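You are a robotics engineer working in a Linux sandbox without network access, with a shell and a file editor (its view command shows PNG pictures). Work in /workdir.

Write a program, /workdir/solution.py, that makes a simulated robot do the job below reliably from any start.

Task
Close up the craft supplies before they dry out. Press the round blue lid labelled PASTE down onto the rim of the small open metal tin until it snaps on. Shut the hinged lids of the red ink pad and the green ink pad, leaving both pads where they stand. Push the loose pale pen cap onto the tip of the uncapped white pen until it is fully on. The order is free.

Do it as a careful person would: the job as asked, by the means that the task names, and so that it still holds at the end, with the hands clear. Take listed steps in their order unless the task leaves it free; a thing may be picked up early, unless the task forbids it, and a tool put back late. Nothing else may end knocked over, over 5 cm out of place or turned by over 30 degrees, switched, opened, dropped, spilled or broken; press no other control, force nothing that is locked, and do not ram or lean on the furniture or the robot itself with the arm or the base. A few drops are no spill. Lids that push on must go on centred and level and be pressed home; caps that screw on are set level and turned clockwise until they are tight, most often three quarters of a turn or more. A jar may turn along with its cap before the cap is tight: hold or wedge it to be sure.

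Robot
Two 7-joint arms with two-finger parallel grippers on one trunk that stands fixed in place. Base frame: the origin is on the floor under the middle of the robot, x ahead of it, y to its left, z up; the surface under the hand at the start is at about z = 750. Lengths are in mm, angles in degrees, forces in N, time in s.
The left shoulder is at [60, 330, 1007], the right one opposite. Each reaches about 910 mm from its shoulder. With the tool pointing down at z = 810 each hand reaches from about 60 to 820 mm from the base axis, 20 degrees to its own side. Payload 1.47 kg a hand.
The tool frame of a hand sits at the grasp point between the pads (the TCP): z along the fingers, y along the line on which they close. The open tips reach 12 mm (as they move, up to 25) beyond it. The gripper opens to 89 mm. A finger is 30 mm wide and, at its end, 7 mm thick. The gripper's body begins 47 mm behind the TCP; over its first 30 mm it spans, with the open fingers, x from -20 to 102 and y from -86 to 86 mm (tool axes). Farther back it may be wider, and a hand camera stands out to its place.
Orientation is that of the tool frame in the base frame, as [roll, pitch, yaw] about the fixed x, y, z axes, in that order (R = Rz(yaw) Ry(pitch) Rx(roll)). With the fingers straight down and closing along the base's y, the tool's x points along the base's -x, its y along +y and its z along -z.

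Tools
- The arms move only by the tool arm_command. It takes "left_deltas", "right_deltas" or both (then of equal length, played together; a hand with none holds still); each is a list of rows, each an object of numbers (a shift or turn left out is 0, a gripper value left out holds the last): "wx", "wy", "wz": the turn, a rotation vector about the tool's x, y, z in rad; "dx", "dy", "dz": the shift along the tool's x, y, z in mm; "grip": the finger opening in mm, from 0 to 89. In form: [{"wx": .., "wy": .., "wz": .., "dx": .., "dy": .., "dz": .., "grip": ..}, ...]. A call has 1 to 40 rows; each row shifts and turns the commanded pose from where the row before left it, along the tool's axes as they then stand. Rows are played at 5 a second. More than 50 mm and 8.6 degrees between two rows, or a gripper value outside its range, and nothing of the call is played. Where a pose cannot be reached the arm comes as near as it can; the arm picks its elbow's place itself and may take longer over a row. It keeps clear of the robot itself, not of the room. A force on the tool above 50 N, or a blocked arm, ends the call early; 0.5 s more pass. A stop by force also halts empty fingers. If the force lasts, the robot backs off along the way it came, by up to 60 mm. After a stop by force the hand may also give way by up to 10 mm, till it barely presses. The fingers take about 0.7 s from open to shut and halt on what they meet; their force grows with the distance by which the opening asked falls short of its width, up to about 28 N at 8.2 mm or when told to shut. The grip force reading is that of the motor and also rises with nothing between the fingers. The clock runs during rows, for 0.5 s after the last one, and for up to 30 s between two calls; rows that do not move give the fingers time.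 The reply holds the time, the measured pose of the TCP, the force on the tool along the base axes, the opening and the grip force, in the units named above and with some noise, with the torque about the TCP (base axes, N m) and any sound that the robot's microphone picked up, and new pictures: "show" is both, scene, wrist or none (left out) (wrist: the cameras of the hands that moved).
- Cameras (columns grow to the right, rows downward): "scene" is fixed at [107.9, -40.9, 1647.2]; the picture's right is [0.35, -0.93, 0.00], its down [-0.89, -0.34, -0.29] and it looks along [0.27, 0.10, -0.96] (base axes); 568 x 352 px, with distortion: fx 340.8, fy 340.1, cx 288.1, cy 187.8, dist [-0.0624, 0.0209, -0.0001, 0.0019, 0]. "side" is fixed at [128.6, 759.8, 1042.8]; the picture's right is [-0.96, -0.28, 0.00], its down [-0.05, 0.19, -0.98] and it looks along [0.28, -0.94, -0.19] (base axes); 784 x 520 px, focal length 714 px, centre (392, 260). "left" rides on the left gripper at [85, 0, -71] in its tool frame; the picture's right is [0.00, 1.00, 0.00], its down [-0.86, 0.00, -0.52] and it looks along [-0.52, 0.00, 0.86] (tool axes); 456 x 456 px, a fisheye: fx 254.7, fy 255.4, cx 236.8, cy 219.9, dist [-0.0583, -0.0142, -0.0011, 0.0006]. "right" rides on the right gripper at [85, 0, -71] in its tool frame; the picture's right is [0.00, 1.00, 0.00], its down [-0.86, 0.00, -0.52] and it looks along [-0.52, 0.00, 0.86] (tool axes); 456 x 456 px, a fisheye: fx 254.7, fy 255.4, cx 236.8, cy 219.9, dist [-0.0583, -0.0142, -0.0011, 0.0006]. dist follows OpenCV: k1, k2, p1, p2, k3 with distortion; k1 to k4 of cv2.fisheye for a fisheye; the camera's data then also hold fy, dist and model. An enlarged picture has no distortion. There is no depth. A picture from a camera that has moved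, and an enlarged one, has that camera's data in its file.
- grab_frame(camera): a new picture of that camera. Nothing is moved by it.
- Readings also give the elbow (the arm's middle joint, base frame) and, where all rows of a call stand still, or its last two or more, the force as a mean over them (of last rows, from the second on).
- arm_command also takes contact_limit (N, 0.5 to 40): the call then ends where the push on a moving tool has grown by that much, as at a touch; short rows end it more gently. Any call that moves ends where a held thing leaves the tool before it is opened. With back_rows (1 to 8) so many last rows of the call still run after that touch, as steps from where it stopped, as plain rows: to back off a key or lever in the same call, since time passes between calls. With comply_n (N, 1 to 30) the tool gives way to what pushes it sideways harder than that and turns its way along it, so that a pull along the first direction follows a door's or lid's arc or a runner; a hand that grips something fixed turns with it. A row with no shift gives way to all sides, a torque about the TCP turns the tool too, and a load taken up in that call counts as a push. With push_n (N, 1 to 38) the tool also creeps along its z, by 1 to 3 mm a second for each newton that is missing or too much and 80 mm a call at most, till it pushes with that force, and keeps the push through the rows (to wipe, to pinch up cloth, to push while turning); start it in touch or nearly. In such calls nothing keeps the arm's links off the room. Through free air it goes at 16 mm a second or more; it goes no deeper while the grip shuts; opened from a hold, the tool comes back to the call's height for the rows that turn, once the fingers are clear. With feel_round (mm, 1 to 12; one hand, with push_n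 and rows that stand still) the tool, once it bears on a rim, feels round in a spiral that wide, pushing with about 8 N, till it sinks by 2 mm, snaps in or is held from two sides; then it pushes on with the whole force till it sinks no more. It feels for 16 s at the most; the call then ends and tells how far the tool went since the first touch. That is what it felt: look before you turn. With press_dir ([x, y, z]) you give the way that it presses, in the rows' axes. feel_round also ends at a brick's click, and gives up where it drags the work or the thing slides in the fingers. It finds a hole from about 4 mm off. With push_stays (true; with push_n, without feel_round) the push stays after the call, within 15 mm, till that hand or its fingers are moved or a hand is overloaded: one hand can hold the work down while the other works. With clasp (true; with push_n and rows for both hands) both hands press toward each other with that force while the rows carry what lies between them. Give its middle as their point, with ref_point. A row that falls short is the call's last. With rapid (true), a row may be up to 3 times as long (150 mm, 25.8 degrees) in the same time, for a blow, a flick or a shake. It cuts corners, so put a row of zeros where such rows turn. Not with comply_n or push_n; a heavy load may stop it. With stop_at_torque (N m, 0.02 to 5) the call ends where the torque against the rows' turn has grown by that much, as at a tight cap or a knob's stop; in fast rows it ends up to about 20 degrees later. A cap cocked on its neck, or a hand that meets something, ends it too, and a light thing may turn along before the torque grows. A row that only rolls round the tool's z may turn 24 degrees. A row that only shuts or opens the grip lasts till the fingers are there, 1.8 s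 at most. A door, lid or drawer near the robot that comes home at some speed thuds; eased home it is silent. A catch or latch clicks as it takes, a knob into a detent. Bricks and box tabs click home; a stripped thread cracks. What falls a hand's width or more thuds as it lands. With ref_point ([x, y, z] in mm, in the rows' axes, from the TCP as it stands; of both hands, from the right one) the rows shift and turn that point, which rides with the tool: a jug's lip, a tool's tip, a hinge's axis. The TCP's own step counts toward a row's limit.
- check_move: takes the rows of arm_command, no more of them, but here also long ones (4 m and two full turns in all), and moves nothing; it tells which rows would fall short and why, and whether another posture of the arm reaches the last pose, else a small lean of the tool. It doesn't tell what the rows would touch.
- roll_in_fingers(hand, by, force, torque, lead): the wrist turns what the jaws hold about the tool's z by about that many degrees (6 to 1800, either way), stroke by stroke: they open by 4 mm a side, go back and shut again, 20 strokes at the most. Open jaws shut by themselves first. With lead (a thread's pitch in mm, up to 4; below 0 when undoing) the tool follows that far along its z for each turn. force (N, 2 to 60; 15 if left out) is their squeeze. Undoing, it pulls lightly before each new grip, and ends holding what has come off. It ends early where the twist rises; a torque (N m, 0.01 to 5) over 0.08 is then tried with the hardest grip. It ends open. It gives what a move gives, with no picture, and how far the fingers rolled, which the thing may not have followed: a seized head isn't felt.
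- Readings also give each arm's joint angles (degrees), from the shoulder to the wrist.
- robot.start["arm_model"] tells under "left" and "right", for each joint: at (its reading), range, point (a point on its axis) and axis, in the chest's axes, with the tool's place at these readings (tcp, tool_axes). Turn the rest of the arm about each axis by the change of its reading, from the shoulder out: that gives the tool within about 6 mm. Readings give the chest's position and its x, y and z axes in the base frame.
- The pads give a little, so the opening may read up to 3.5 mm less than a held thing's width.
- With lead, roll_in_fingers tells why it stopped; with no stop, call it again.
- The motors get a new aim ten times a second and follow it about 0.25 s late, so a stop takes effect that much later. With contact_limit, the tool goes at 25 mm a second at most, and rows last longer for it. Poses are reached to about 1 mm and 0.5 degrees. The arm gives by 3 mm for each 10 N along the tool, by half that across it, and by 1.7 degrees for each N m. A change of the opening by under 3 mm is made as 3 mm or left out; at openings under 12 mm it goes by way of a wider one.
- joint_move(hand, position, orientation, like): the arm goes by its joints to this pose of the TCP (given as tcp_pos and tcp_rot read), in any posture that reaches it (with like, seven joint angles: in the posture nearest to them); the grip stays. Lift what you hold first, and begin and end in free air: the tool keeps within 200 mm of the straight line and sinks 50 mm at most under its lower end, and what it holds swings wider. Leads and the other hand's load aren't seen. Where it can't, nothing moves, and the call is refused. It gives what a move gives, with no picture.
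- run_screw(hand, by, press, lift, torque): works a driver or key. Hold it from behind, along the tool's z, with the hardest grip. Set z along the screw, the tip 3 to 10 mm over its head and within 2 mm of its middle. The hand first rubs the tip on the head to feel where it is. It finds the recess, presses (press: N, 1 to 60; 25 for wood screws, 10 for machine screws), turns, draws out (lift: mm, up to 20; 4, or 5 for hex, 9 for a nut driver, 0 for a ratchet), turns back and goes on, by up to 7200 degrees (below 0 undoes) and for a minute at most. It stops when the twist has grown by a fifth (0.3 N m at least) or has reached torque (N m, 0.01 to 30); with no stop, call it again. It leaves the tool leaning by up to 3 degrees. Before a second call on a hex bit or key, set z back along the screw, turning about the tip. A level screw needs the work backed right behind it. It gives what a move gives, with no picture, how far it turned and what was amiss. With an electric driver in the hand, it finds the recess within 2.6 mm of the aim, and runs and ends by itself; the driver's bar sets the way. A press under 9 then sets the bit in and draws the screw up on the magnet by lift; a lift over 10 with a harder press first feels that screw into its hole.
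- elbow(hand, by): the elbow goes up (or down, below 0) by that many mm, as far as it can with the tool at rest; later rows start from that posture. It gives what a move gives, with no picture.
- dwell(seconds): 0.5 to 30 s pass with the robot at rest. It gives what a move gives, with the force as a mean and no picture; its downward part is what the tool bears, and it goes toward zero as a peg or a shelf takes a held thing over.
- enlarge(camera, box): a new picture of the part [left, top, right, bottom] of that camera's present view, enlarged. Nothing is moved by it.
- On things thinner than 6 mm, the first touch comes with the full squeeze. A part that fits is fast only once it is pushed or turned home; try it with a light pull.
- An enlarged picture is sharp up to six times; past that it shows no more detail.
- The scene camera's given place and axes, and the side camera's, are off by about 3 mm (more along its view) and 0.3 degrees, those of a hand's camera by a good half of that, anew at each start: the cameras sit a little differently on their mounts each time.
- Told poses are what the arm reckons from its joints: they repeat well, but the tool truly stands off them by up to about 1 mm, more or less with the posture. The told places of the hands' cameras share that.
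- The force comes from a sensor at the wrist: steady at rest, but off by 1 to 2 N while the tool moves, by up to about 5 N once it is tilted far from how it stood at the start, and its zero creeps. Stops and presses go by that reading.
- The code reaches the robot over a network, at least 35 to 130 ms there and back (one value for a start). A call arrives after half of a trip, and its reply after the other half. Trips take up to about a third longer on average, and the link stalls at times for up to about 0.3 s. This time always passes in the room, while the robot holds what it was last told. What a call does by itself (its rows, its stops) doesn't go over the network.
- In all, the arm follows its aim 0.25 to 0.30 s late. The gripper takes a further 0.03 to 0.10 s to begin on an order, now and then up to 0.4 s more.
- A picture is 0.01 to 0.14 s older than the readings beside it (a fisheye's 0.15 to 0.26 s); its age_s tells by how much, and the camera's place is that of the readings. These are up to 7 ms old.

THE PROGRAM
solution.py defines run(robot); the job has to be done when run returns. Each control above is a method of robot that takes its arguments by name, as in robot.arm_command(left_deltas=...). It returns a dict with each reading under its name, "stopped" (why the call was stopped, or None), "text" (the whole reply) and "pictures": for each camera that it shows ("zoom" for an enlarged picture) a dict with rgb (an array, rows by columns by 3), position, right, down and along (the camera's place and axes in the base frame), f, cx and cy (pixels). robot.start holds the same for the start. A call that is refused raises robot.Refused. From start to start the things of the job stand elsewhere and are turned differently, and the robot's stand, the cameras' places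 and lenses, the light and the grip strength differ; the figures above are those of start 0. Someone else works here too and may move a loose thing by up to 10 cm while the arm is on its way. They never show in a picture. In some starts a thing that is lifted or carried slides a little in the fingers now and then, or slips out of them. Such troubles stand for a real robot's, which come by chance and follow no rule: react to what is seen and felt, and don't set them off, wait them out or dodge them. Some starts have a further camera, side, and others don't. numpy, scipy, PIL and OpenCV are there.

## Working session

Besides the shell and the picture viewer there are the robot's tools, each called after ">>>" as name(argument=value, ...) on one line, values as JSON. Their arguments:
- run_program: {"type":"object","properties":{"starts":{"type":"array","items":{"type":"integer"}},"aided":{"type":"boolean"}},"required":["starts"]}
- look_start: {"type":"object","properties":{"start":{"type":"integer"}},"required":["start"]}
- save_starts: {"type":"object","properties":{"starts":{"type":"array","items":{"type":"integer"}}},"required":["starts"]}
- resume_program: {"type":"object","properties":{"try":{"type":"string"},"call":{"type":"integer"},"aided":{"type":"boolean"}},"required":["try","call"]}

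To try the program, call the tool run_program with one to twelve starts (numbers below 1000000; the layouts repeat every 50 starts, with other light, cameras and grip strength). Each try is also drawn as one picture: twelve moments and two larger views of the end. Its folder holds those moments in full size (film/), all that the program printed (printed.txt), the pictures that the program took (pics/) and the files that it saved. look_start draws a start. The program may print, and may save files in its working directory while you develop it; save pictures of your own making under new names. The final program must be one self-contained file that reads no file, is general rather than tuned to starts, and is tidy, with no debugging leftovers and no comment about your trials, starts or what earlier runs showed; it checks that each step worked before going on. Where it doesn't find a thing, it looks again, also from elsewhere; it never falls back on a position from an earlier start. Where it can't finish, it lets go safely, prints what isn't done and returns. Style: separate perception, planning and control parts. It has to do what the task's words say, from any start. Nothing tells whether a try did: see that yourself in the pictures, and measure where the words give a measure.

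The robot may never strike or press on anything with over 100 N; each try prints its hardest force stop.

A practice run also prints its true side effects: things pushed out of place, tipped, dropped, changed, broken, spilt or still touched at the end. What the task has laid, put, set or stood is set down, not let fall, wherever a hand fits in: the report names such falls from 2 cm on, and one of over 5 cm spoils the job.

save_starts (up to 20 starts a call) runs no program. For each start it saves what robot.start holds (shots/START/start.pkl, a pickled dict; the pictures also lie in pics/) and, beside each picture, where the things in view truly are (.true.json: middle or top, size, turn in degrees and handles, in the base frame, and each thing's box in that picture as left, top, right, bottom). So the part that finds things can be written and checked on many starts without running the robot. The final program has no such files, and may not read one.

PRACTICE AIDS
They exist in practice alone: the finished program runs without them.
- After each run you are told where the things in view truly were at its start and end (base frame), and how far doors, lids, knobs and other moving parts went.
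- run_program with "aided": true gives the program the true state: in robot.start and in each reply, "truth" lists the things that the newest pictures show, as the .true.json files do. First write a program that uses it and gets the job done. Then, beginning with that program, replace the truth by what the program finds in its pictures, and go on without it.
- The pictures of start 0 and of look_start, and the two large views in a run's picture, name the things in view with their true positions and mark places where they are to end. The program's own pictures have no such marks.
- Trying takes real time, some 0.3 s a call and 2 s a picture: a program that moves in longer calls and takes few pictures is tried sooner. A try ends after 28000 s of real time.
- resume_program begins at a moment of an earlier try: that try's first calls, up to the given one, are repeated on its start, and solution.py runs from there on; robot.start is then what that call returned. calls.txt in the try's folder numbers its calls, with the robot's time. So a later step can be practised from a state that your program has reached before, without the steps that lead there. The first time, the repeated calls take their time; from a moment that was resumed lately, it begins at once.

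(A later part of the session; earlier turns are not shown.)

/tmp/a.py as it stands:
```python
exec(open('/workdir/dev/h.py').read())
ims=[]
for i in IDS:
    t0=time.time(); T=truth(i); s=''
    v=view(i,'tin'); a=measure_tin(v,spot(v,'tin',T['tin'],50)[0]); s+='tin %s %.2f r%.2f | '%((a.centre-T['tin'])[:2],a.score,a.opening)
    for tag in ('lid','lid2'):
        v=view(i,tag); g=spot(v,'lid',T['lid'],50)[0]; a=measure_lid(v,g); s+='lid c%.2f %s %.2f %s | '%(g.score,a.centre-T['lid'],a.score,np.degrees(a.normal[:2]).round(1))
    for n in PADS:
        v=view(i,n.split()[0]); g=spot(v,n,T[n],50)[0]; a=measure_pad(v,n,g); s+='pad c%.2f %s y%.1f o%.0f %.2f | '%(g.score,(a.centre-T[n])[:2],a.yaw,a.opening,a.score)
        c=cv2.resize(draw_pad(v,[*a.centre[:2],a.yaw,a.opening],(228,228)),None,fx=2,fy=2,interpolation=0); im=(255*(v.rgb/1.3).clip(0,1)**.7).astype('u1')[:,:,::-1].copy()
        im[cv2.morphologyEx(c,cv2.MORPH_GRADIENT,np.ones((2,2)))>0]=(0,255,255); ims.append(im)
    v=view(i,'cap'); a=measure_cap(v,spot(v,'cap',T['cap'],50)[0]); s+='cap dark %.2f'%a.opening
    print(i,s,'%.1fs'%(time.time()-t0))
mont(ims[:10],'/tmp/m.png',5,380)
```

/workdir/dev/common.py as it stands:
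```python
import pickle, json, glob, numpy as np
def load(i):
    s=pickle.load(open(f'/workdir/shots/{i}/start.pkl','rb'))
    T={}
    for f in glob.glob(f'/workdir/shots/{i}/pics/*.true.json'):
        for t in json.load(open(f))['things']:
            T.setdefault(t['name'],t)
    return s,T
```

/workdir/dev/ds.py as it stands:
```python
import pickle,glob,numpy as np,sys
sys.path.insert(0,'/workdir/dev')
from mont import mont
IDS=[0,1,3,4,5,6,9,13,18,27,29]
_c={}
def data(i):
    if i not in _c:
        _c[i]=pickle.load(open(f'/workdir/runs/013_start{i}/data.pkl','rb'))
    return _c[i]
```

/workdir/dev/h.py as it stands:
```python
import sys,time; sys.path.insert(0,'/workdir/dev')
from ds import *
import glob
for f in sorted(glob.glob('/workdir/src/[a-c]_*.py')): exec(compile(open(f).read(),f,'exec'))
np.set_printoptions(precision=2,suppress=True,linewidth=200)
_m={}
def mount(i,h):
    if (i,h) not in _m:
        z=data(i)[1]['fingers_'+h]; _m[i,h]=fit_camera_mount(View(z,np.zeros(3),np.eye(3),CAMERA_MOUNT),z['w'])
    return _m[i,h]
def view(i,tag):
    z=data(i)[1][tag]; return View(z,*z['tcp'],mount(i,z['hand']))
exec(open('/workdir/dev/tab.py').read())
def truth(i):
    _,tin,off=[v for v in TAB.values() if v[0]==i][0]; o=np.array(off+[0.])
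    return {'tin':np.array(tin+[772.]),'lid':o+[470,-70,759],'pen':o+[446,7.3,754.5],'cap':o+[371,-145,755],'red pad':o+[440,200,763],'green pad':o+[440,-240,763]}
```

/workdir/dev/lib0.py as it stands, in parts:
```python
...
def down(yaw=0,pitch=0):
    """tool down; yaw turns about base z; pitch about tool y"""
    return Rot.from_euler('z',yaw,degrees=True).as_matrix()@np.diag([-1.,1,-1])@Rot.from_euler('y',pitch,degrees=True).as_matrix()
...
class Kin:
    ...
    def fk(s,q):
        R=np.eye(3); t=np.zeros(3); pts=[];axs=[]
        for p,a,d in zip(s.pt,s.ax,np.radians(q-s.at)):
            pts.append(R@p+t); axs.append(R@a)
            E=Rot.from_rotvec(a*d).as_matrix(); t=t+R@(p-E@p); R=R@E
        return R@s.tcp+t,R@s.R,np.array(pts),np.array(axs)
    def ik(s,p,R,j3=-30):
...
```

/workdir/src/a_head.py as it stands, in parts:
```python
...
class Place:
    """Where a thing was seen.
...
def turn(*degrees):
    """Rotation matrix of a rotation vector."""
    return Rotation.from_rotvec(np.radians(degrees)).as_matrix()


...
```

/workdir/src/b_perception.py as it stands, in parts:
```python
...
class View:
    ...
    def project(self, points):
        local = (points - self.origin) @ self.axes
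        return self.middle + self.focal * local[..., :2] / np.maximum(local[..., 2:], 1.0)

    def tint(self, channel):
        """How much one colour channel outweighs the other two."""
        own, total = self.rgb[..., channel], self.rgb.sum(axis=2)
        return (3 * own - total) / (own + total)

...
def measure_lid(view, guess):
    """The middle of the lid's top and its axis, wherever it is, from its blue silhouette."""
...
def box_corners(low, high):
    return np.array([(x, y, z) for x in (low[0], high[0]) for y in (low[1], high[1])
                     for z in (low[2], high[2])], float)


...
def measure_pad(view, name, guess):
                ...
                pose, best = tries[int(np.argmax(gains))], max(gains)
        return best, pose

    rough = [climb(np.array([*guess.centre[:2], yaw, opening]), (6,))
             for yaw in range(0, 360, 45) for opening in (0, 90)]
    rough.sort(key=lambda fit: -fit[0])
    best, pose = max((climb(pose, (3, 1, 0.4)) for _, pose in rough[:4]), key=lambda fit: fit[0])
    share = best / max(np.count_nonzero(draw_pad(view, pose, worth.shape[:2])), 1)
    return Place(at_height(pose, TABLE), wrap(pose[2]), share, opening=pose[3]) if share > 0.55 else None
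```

View /tmp/m.png

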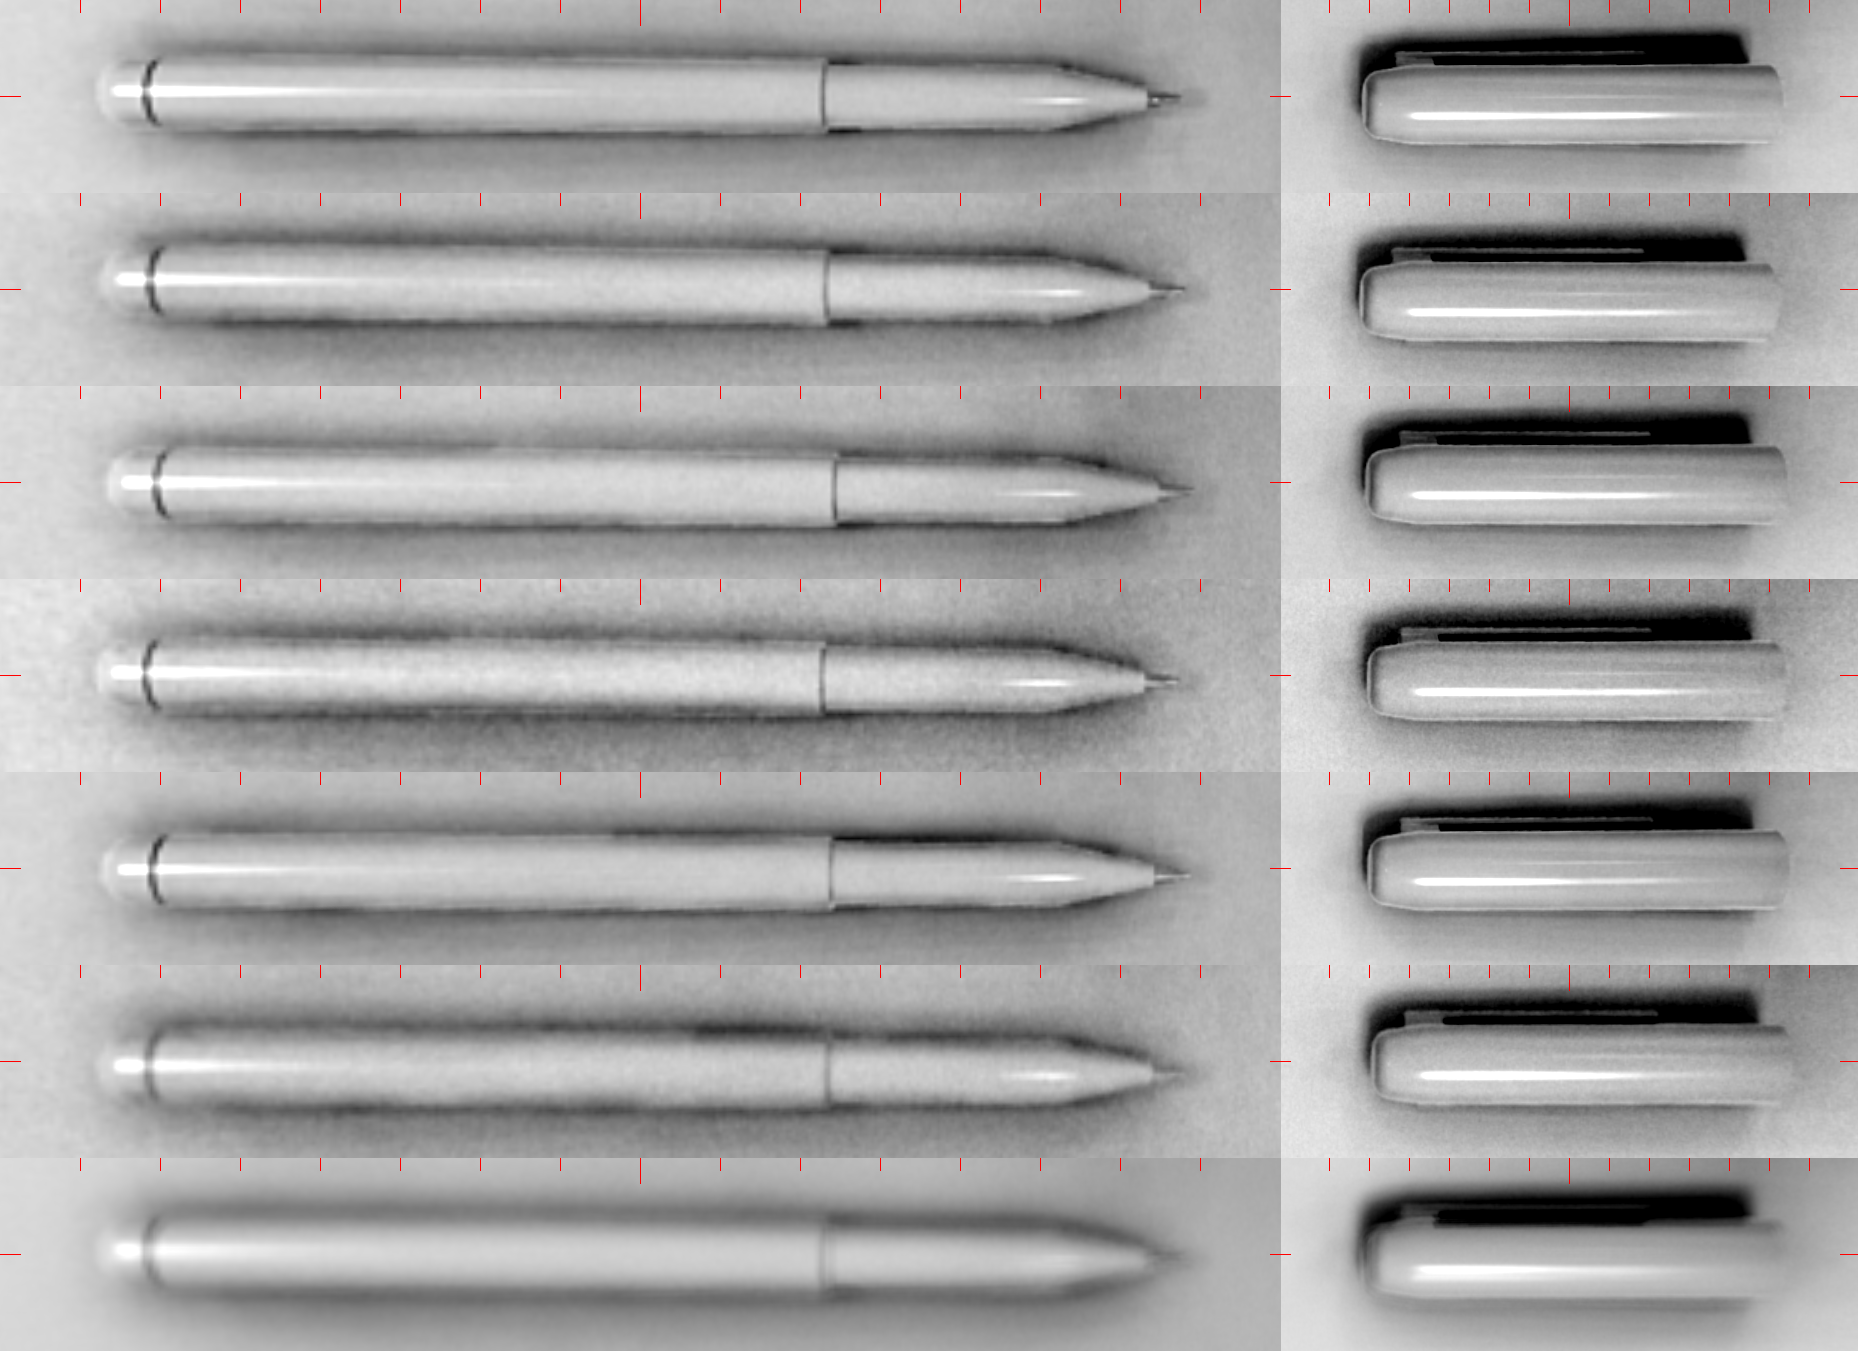

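```bash
cd /workdir; sed -i 's/opening=pose\[3\]) if share > 0.55 else None/opening=pose[3]) if share > 0.0 else None/' src/b_perception.py; python3 /tmp/a.py | cut -c1-260
```

```text
0 tin [ 0.17 -0.61] 0.88 r-0.09 | lid c0.94 [ 1.26 -0.82 -2.95] 0.97 [ 1.2 -0.4] | lid c1.00 [ 1.35 -0.04 -3.86] 1.00 [ 0.6 -0.4] | pad c0.92 [ 2.  -0.3] y1.0 o90 0.80 | pad c0.86 [2.1 0. ] y-0.6 o90 0.71 | cap dark 0.68 2.0s
1 tin [-0.52 -0.31] 0.98 r-0.09 | lid c0.98 [-0.12 -0.76 -3.37] 1.00 [-1.2 -0.2] | lid c1.00 [ 0.12 -0.44 -2.48] 1.00 [-0.6  0.1] | pad c0.90 [ 1.9 -0.1] y0.0 o90 0.80 | pad c0.86 [2.5 0. ] y0.0 o89 0.72 | cap dark 0.70 1.7s
3 tin [-0.53  0.14] 0.86 r0.04 | lid c1.00 [ 1.41 -0.04 -3.11] 1.00 [-1.8 -0.1] | lid c1.00 [ 0.29  0.49 -3.07] 1.00 [-1.5 -0.4] | pad c0.83 [13.6  4.9] y-180.0 o32 0.43 | pad c0.86 [3. 0.] y0.0 o91 0.72 | cap dark 0.67 1.6s
4 tin [-0.85 -0.3 ] 0.90 r0.09 | lid c0.99 [ 0.81 -0.16 -3.68] 1.00 [-1.3  0. ] | lid c0.99 [ 0.22 -0.47 -3.66] 1.00 [-1.2 -0.6] | pad c0.81 [2.  0.1] y0.0 o93 0.41 | pad c0.69 [-13.9   1.1] y-0.2 o108 0.28 | cap dark 0.66 1.7s
5 tin [-0.32  0.17] 0.88 r-0.24 | lid c0.90 [ 1.61  0.11 -3.12] 1.00 [-1.8 -0.2] | lid c0.95 [-0.1  -0.28 -4.26] 1.00 [-1.2 -0.4] | pad c0.88 [2.  2.1] y-0.6 o90 0.74 | pad c0.86 [3. 0.] y0.0 o90 0.74 | cap dark 0.66 1.4s
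6 tin [0.55 0.56] 0.99 r0.23 | lid c0.99 [ 0.61  0.59 -2.8 ] 1.00 [-1.8 -0.3] | lid c1.00 [ 0.46 -0.06 -3.12] 1.00 [-1.4 -0.6] | pad c0.91 [2. 0.] y1.0 o90 0.80 | pad c0.72 [-13.5   1.5] y-1.0 o108 0.24 | cap dark 0.69 1.2s
9 tin [-0.9  -0.51] 0.91 r0.15 | lid c1.00 [ 1.43  0.64 -2.21] 1.00 [-1.6 -0.5] | lid c0.99 [ 0.02 -0.37 -2.94] 1.00 [-1.3  0.1] | pad c0.90 [2.  1.5] y-2.0 o91 0.75 | pad c0.86 [3.  0.5] y0.0 o90 0.74 | cap dark 0.71 1.3s
13 tin [-0.25 -0.64] 0.88 r0.14 | lid c0.96 [ 0.62  0.3  -4.06] 1.00 [-2.3 -0. ] | lid c1.00 [ 0.68 -1.1  -2.52] 1.00 [-1.4  0.2] | pad c0.81 [1.9 0.1] y0.2 o90 0.45 | pad c0.86 [2.4 0. ] y0.2 o90 0.72 | cap dark 0.69 1.5s
18 tin [-0.1   0.28] 0.76 r-0.06 | lid c0.99 [ 0.6  -0.47 -4.07] 1.00 [-0.7 -0.2] | lid c1.00 [ 0.29 -0.04 -3.09] 1.00 [-1.1 -0.3] | pad c0.91 [2.  0.5] y-1.0 o90 0.80 | pad c0.71 [-14.5   1.1] y0.0 o108 0.23 | cap dark 0.68 1.8s
27 tin [-0.84 -0.73] 0.83 r-0.07 | lid c0.98 [ 0.45 -0.54 -4.66] 1.00 [-1.3 -0.2] | lid c0.97 [ 1.05  0.6  -2.81] 1.00 [-0.7 -0.2] | pad c0.90 [3. 0.] y0.0 o89 0.80 | pad c0.71 [-14.5   0.4] y0.0 o108 0.27 | cap dark 0.65 1.5s
29 tin [-0.03  0.19] 0.81 r0.09 | lid c0.93 [ 1.25 -0.59 -3.5 ] 1.00 [-1.8  0.1] | lid c0.98 [ 1.21  0.07 -3.6 ] 1.00 [-1.2 -0.1] | pad c0.90 [1.6 2.1] y-0.2 o91 0.77 | pad c0.85 [ 2.  -1.1] y1.0 o90 0.68 | cap dark 0.64 1.7s
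```

View /tmp/m.png

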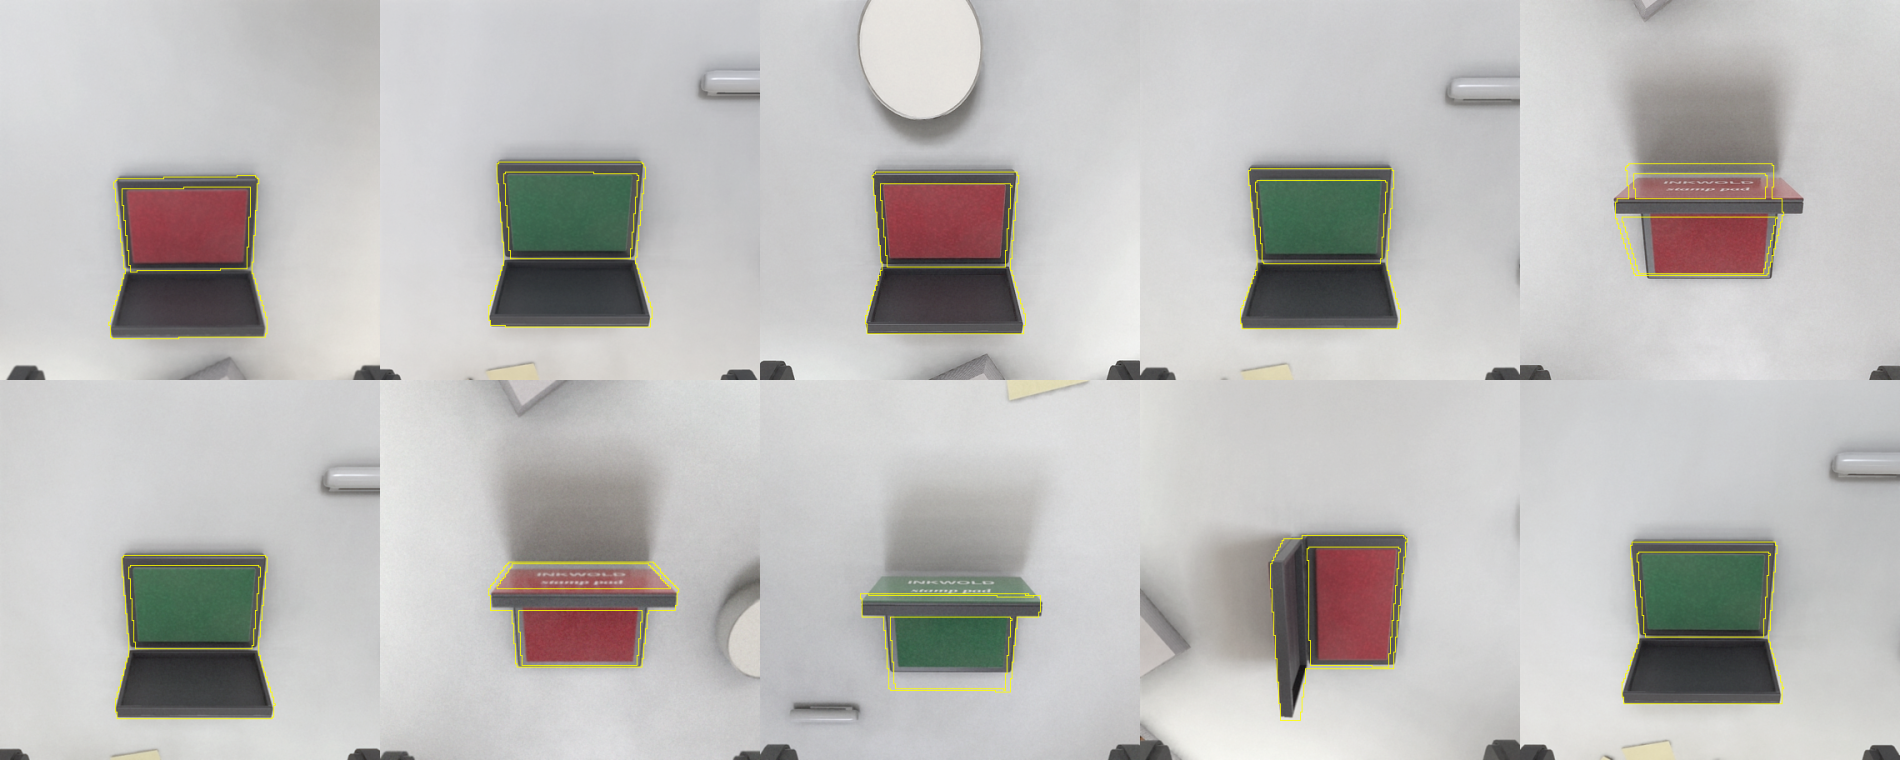

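```bash
cd /workdir; cat > /tmp/a.py <<'E'
exec(open('/workdir/dev/h.py').read())
V=[]
for i in IDS:
    for n in PADS:
        v=view(i,n.split()[0]); t=v.tint(COLOUR[n])
        col=np.clip((t-0.1)/0.15,0,1); dark=np.clip((0.55-v.grey)/0.15,0,1); lab=np.clip((t-0.02)/0.05,0,1)
        w=np.dstack([0*dark,2*dark*(1-col)-1,2*col-1,2*lab-1]); w=cv2.resize(w,None,fx=.5,fy=.5,interpolation=cv2.INTER_AREA); V.append((v,w,truth(i)[n]))
def draw(v,c,g):
    depth,width,hb,hx,hz,th,fx,fy,fz,ll,lm,l0=g
    hinge=np.array([hx,0,hz]); sw=turn(0,95,0)
    parts=[(box_corners((-depth,-width,0),(depth,width,hb)),1),(box_corners((-fx,-fy,hb),(fx,fy,fz)),2),(hinge+box_corners((-ll,-width,0),(l0,width,th))@sw.T,1)]
    if ((v.origin-(*c[:2],750))-hinge)@sw[:,2]>th: parts.append((hinge+box_corners((lm-ll,lm-width,th),(-lm,width-lm,th))@sw.T,3))
    cv=np.zeros((228,228),'u1')
    for cs,p in parts: cv2.fillConvexPoly(cv,cv2.convexHull(((v.project(cs+(*c[:2],750))-.5)/2*16).astype('i4')),p,shift=4)
    return cv
def G(g): return sum(np.take_along_axis(w,draw(v,c,g)[...,None].astype(int),2).sum() for v,w,c in V)
g=np.array([30,42.5,9,30,9,10,24,36,13,60,3,0.]); best=G(g)
for s in (1,.5,.25):
    imp=True
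    while imp:
        imp=False
        for k in range(len(g)):
            for d in (s,-s):
                h=g.copy(); h[k]+=d; x=G(h)
                if x>best: g,best,imp=h,x,True
print('depth,width,hb,hx,hz,th,fx,fy,fz,ll,lm,l0',g)
# lid channel test
for name,fn in dict(tint=lambda v:v.tint(2),lin=lambda v:v.rgb[...,2]-v.rgb[...,0],mix=lambda v:(v.rgb[...,2]-v.rgb[...,0])/(1+v.rgb[...,2]),red=lambda v:-np.maximum(v.rgb[...,0],.25)).items():
    E=[]
    for i in IDS:
        for tag in ('lid','lid2'):
            v=view(i,tag); img=fn(v); v.tint=lambda k:img; a=measure_lid(v,Place(truth(i)['lid']+[2,-1,-2])); E.append(np.r_[a.centre-truth(i)['lid'],np.degrees(a.normal[:2]),a.score] if a else np.full(6,np.nan))
    print(name,np.nanmean(E,0),np.nanstd(E,0))
E
python3 /tmp/a.py
```

```text
depth,width,hb,hx,hz,th,fx,fy,fz,ll,lm,l0 [28.5  41.5  10.   30.5   8.5   7.   22.75 35.   14.   60.5  -0.5   0.75]
tint [ 0.73 -0.16 -3.3  -1.   -0.27  1.  ] [0.53 0.48 0.59 0.84 0.23 0.  ]
lin [ 0.72 -0.14 -3.22 -1.01 -0.13  1.  ] [0.52 0.48 0.55 0.7  0.18 0.  ]
mix [ 0.72 -0.15 -3.18 -1.   -0.18  1.  ] [0.53 0.48 0.57 0.77 0.22 0.  ]
red [ 0.73 -0.17 -2.74 -0.53 -0.24  0.99] [0.54 0.47 0.55 1.08 0.23 0.01]
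```

```bash
cd /workdir; cat > /tmp/a.py <<'E'
import sys; sys.path.insert(0,'/workdir/dev')
from common import *; from lib0 import *
np.set_printoptions(precision=0,suppress=True,linewidth=200)
s,T=load(0); K=Kin(s,'right'); print(K.rng.tolist())
P,R,pts,ax=K.fk(np.zeros(7)); print(P); print(pts)
for z in (775,800,870,930,1060):
    for r in (150,200,250,300,500,650,690,700,710,720):
        q=K.ik(np.array([60+r*np.cos(.5),-330+r*np.sin(.5),z]),down(208),0)
        print(z,r,None if q is None else q[[1,3,5]],end=' | ')
    print()
P=np.array([[load(i)[0][h+'_tcp_pos']+load(i)[0][h+'_tcp_rot'] for h in ('left','right')] for i in range(40)]); print(P.min(0),P.max(0))
E
python3 /tmp/a.py; grep -h -i "check_move\|fall short\|would" runs/*/printed.txt | sort | uniq -c | sort -rn | cut -c1-420 | head -5; grep -h "touch" runs/011_start0/printed.txt | head -3
```

```text
[[-175.0, 175.0], [-116.0, 118.0], [-175.0, 175.0], [-3.0, 181.0], [-175.0, 175.0], [-95.0, 178.0], [-175.0, 175.0]]
[ -41. -330. 1889.]
[[  60. -330. 1007.]
 [  60. -330. 1007.]
 [  60. -330. 1300.]
 [ 113. -330. 1300.]
 [  35. -330. 1642.]
 [  35. -330. 1642.]
 [ -41. -330. 1740.]]
775 150 [-62. 193.  48.] | 775 200 [-32. 183.  29.] | 775 250 [-17. 173.  24.] | 775 300 [ -7. 163.  24.] | 775 500 [ 23. 122.  35.] | 775 650 [48. 79. 53.] | 775 690 [58. 61. 61.] | 775 700 [61. 55. 64.] | 775 710 [65. 47. 67.] | 775 720 [71. 37. 72.] | 
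800 150 [-72. 191.  60.] | 800 200 [-41. 182.  39.] | 800 250 [-25. 172.  32.] | 800 300 [-13. 163.  30.] | 800 500 [ 20. 121.  39.] | 800 650 [46. 78. 56.] | 800 690 [56. 60. 64.] | 800 700 [59. 54. 67.] | 800 710 [64. 46. 70.] | 800 720 [70. 35. 75.] | 
870 150 [-79. 181.  77.] | 870 200 [-56. 175.  61.] | 870 250 [-39. 167.  52.] | 870 300 [-26. 159.  47.] | 870 500 [ 12. 118.  49.] | 870 650 [41. 75. 65.] | 870 690 [52. 55. 73.] | 870 700 [56. 48. 76.] | 870 710 [62. 38. 80.] | 870 720 None | 
930 150 [-77. 171.  86.] | 930 200 [-60. 166.  73.] | 930 250 [-45. 160.  65.] | 930 300 [-32. 152.  60.] | 930 500 [  8. 114.  58.] | 930 650 [39. 68. 73.] | 930 690 [53. 45. 83.] | 930 700 [60. 32. 88.] | 930 710 None | 930 720 None | 
1060 150 [-67. 147. 100.] | 1060 200 [-56. 144.  93.] | 1060 250 [-46. 139.  87.] | 1060 300 [-35. 133.  82.] | 1060 500 [ 4. 97. 79.] | 1060 650 [ 49.  30. 102.] | 1060 690 None | 1060 700 None | 1060 710 None | 1060 720 None | 
[[ 388.   55.  952. -180.   -0. -180.]
 [ 386. -344.  952. -180.   -0. -180.]] [[ 628.  251. 1058.  180.    0.  180.]
 [ 596. -137. 1058.  180.    0.  180.]]
      1 48.2 left go->[356.9  66.3 877. ] [374.0, 129.4, 910.5] [179.9, -0.2, 171.3] F [-0.1, 0.0, -0.1] w 35.0 0.0 left hand out of reach, approached as far as the arm can: row 6 (row 6: the arm would meet the other arm; short by 35.0 mm and 2.0 degrees)
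      1    CHECK 17 left hand would fall short: row 17 (row 17: the arm would meet the other arm; short by 10.0 mm and 0.0 degrees; no clear posture reaches the last pose from here; it does with the tool turned by [-13.0, 8.0, 0.0] degrees about the base axes)
      1    CHECK 17 left hand would fall short: row 14, 15, 16, 17 (row 14: the arm would meet the other arm; short by 5.0 mm and 0.0 degrees; no clear posture reaches the last pose from here; it does with the tool turned by [-13.0, 8.0, 0.0] degrees about the base axes)
      1    CHECK 17 left hand would fall short: row 14, 15, 16, 17 (row 14: the arm would meet the other arm; short by 10.0 mm and 0.0 degrees; no clear posture reaches the last pose from here; it does with the tool turned by [-15.0, 3.0, 0.0] degrees about the base axes)
      1    CHECK 17 left hand would fall short: row 12, 13, 14, 15, 16, 17 (row 12: the arm would meet the other arm; short by 10.0 mm and 0.0 degrees; no clear posture reaches the last pose from here; it does with the tool turned by [-15.0, 3.0, 0.0] degrees about the base axes)
```

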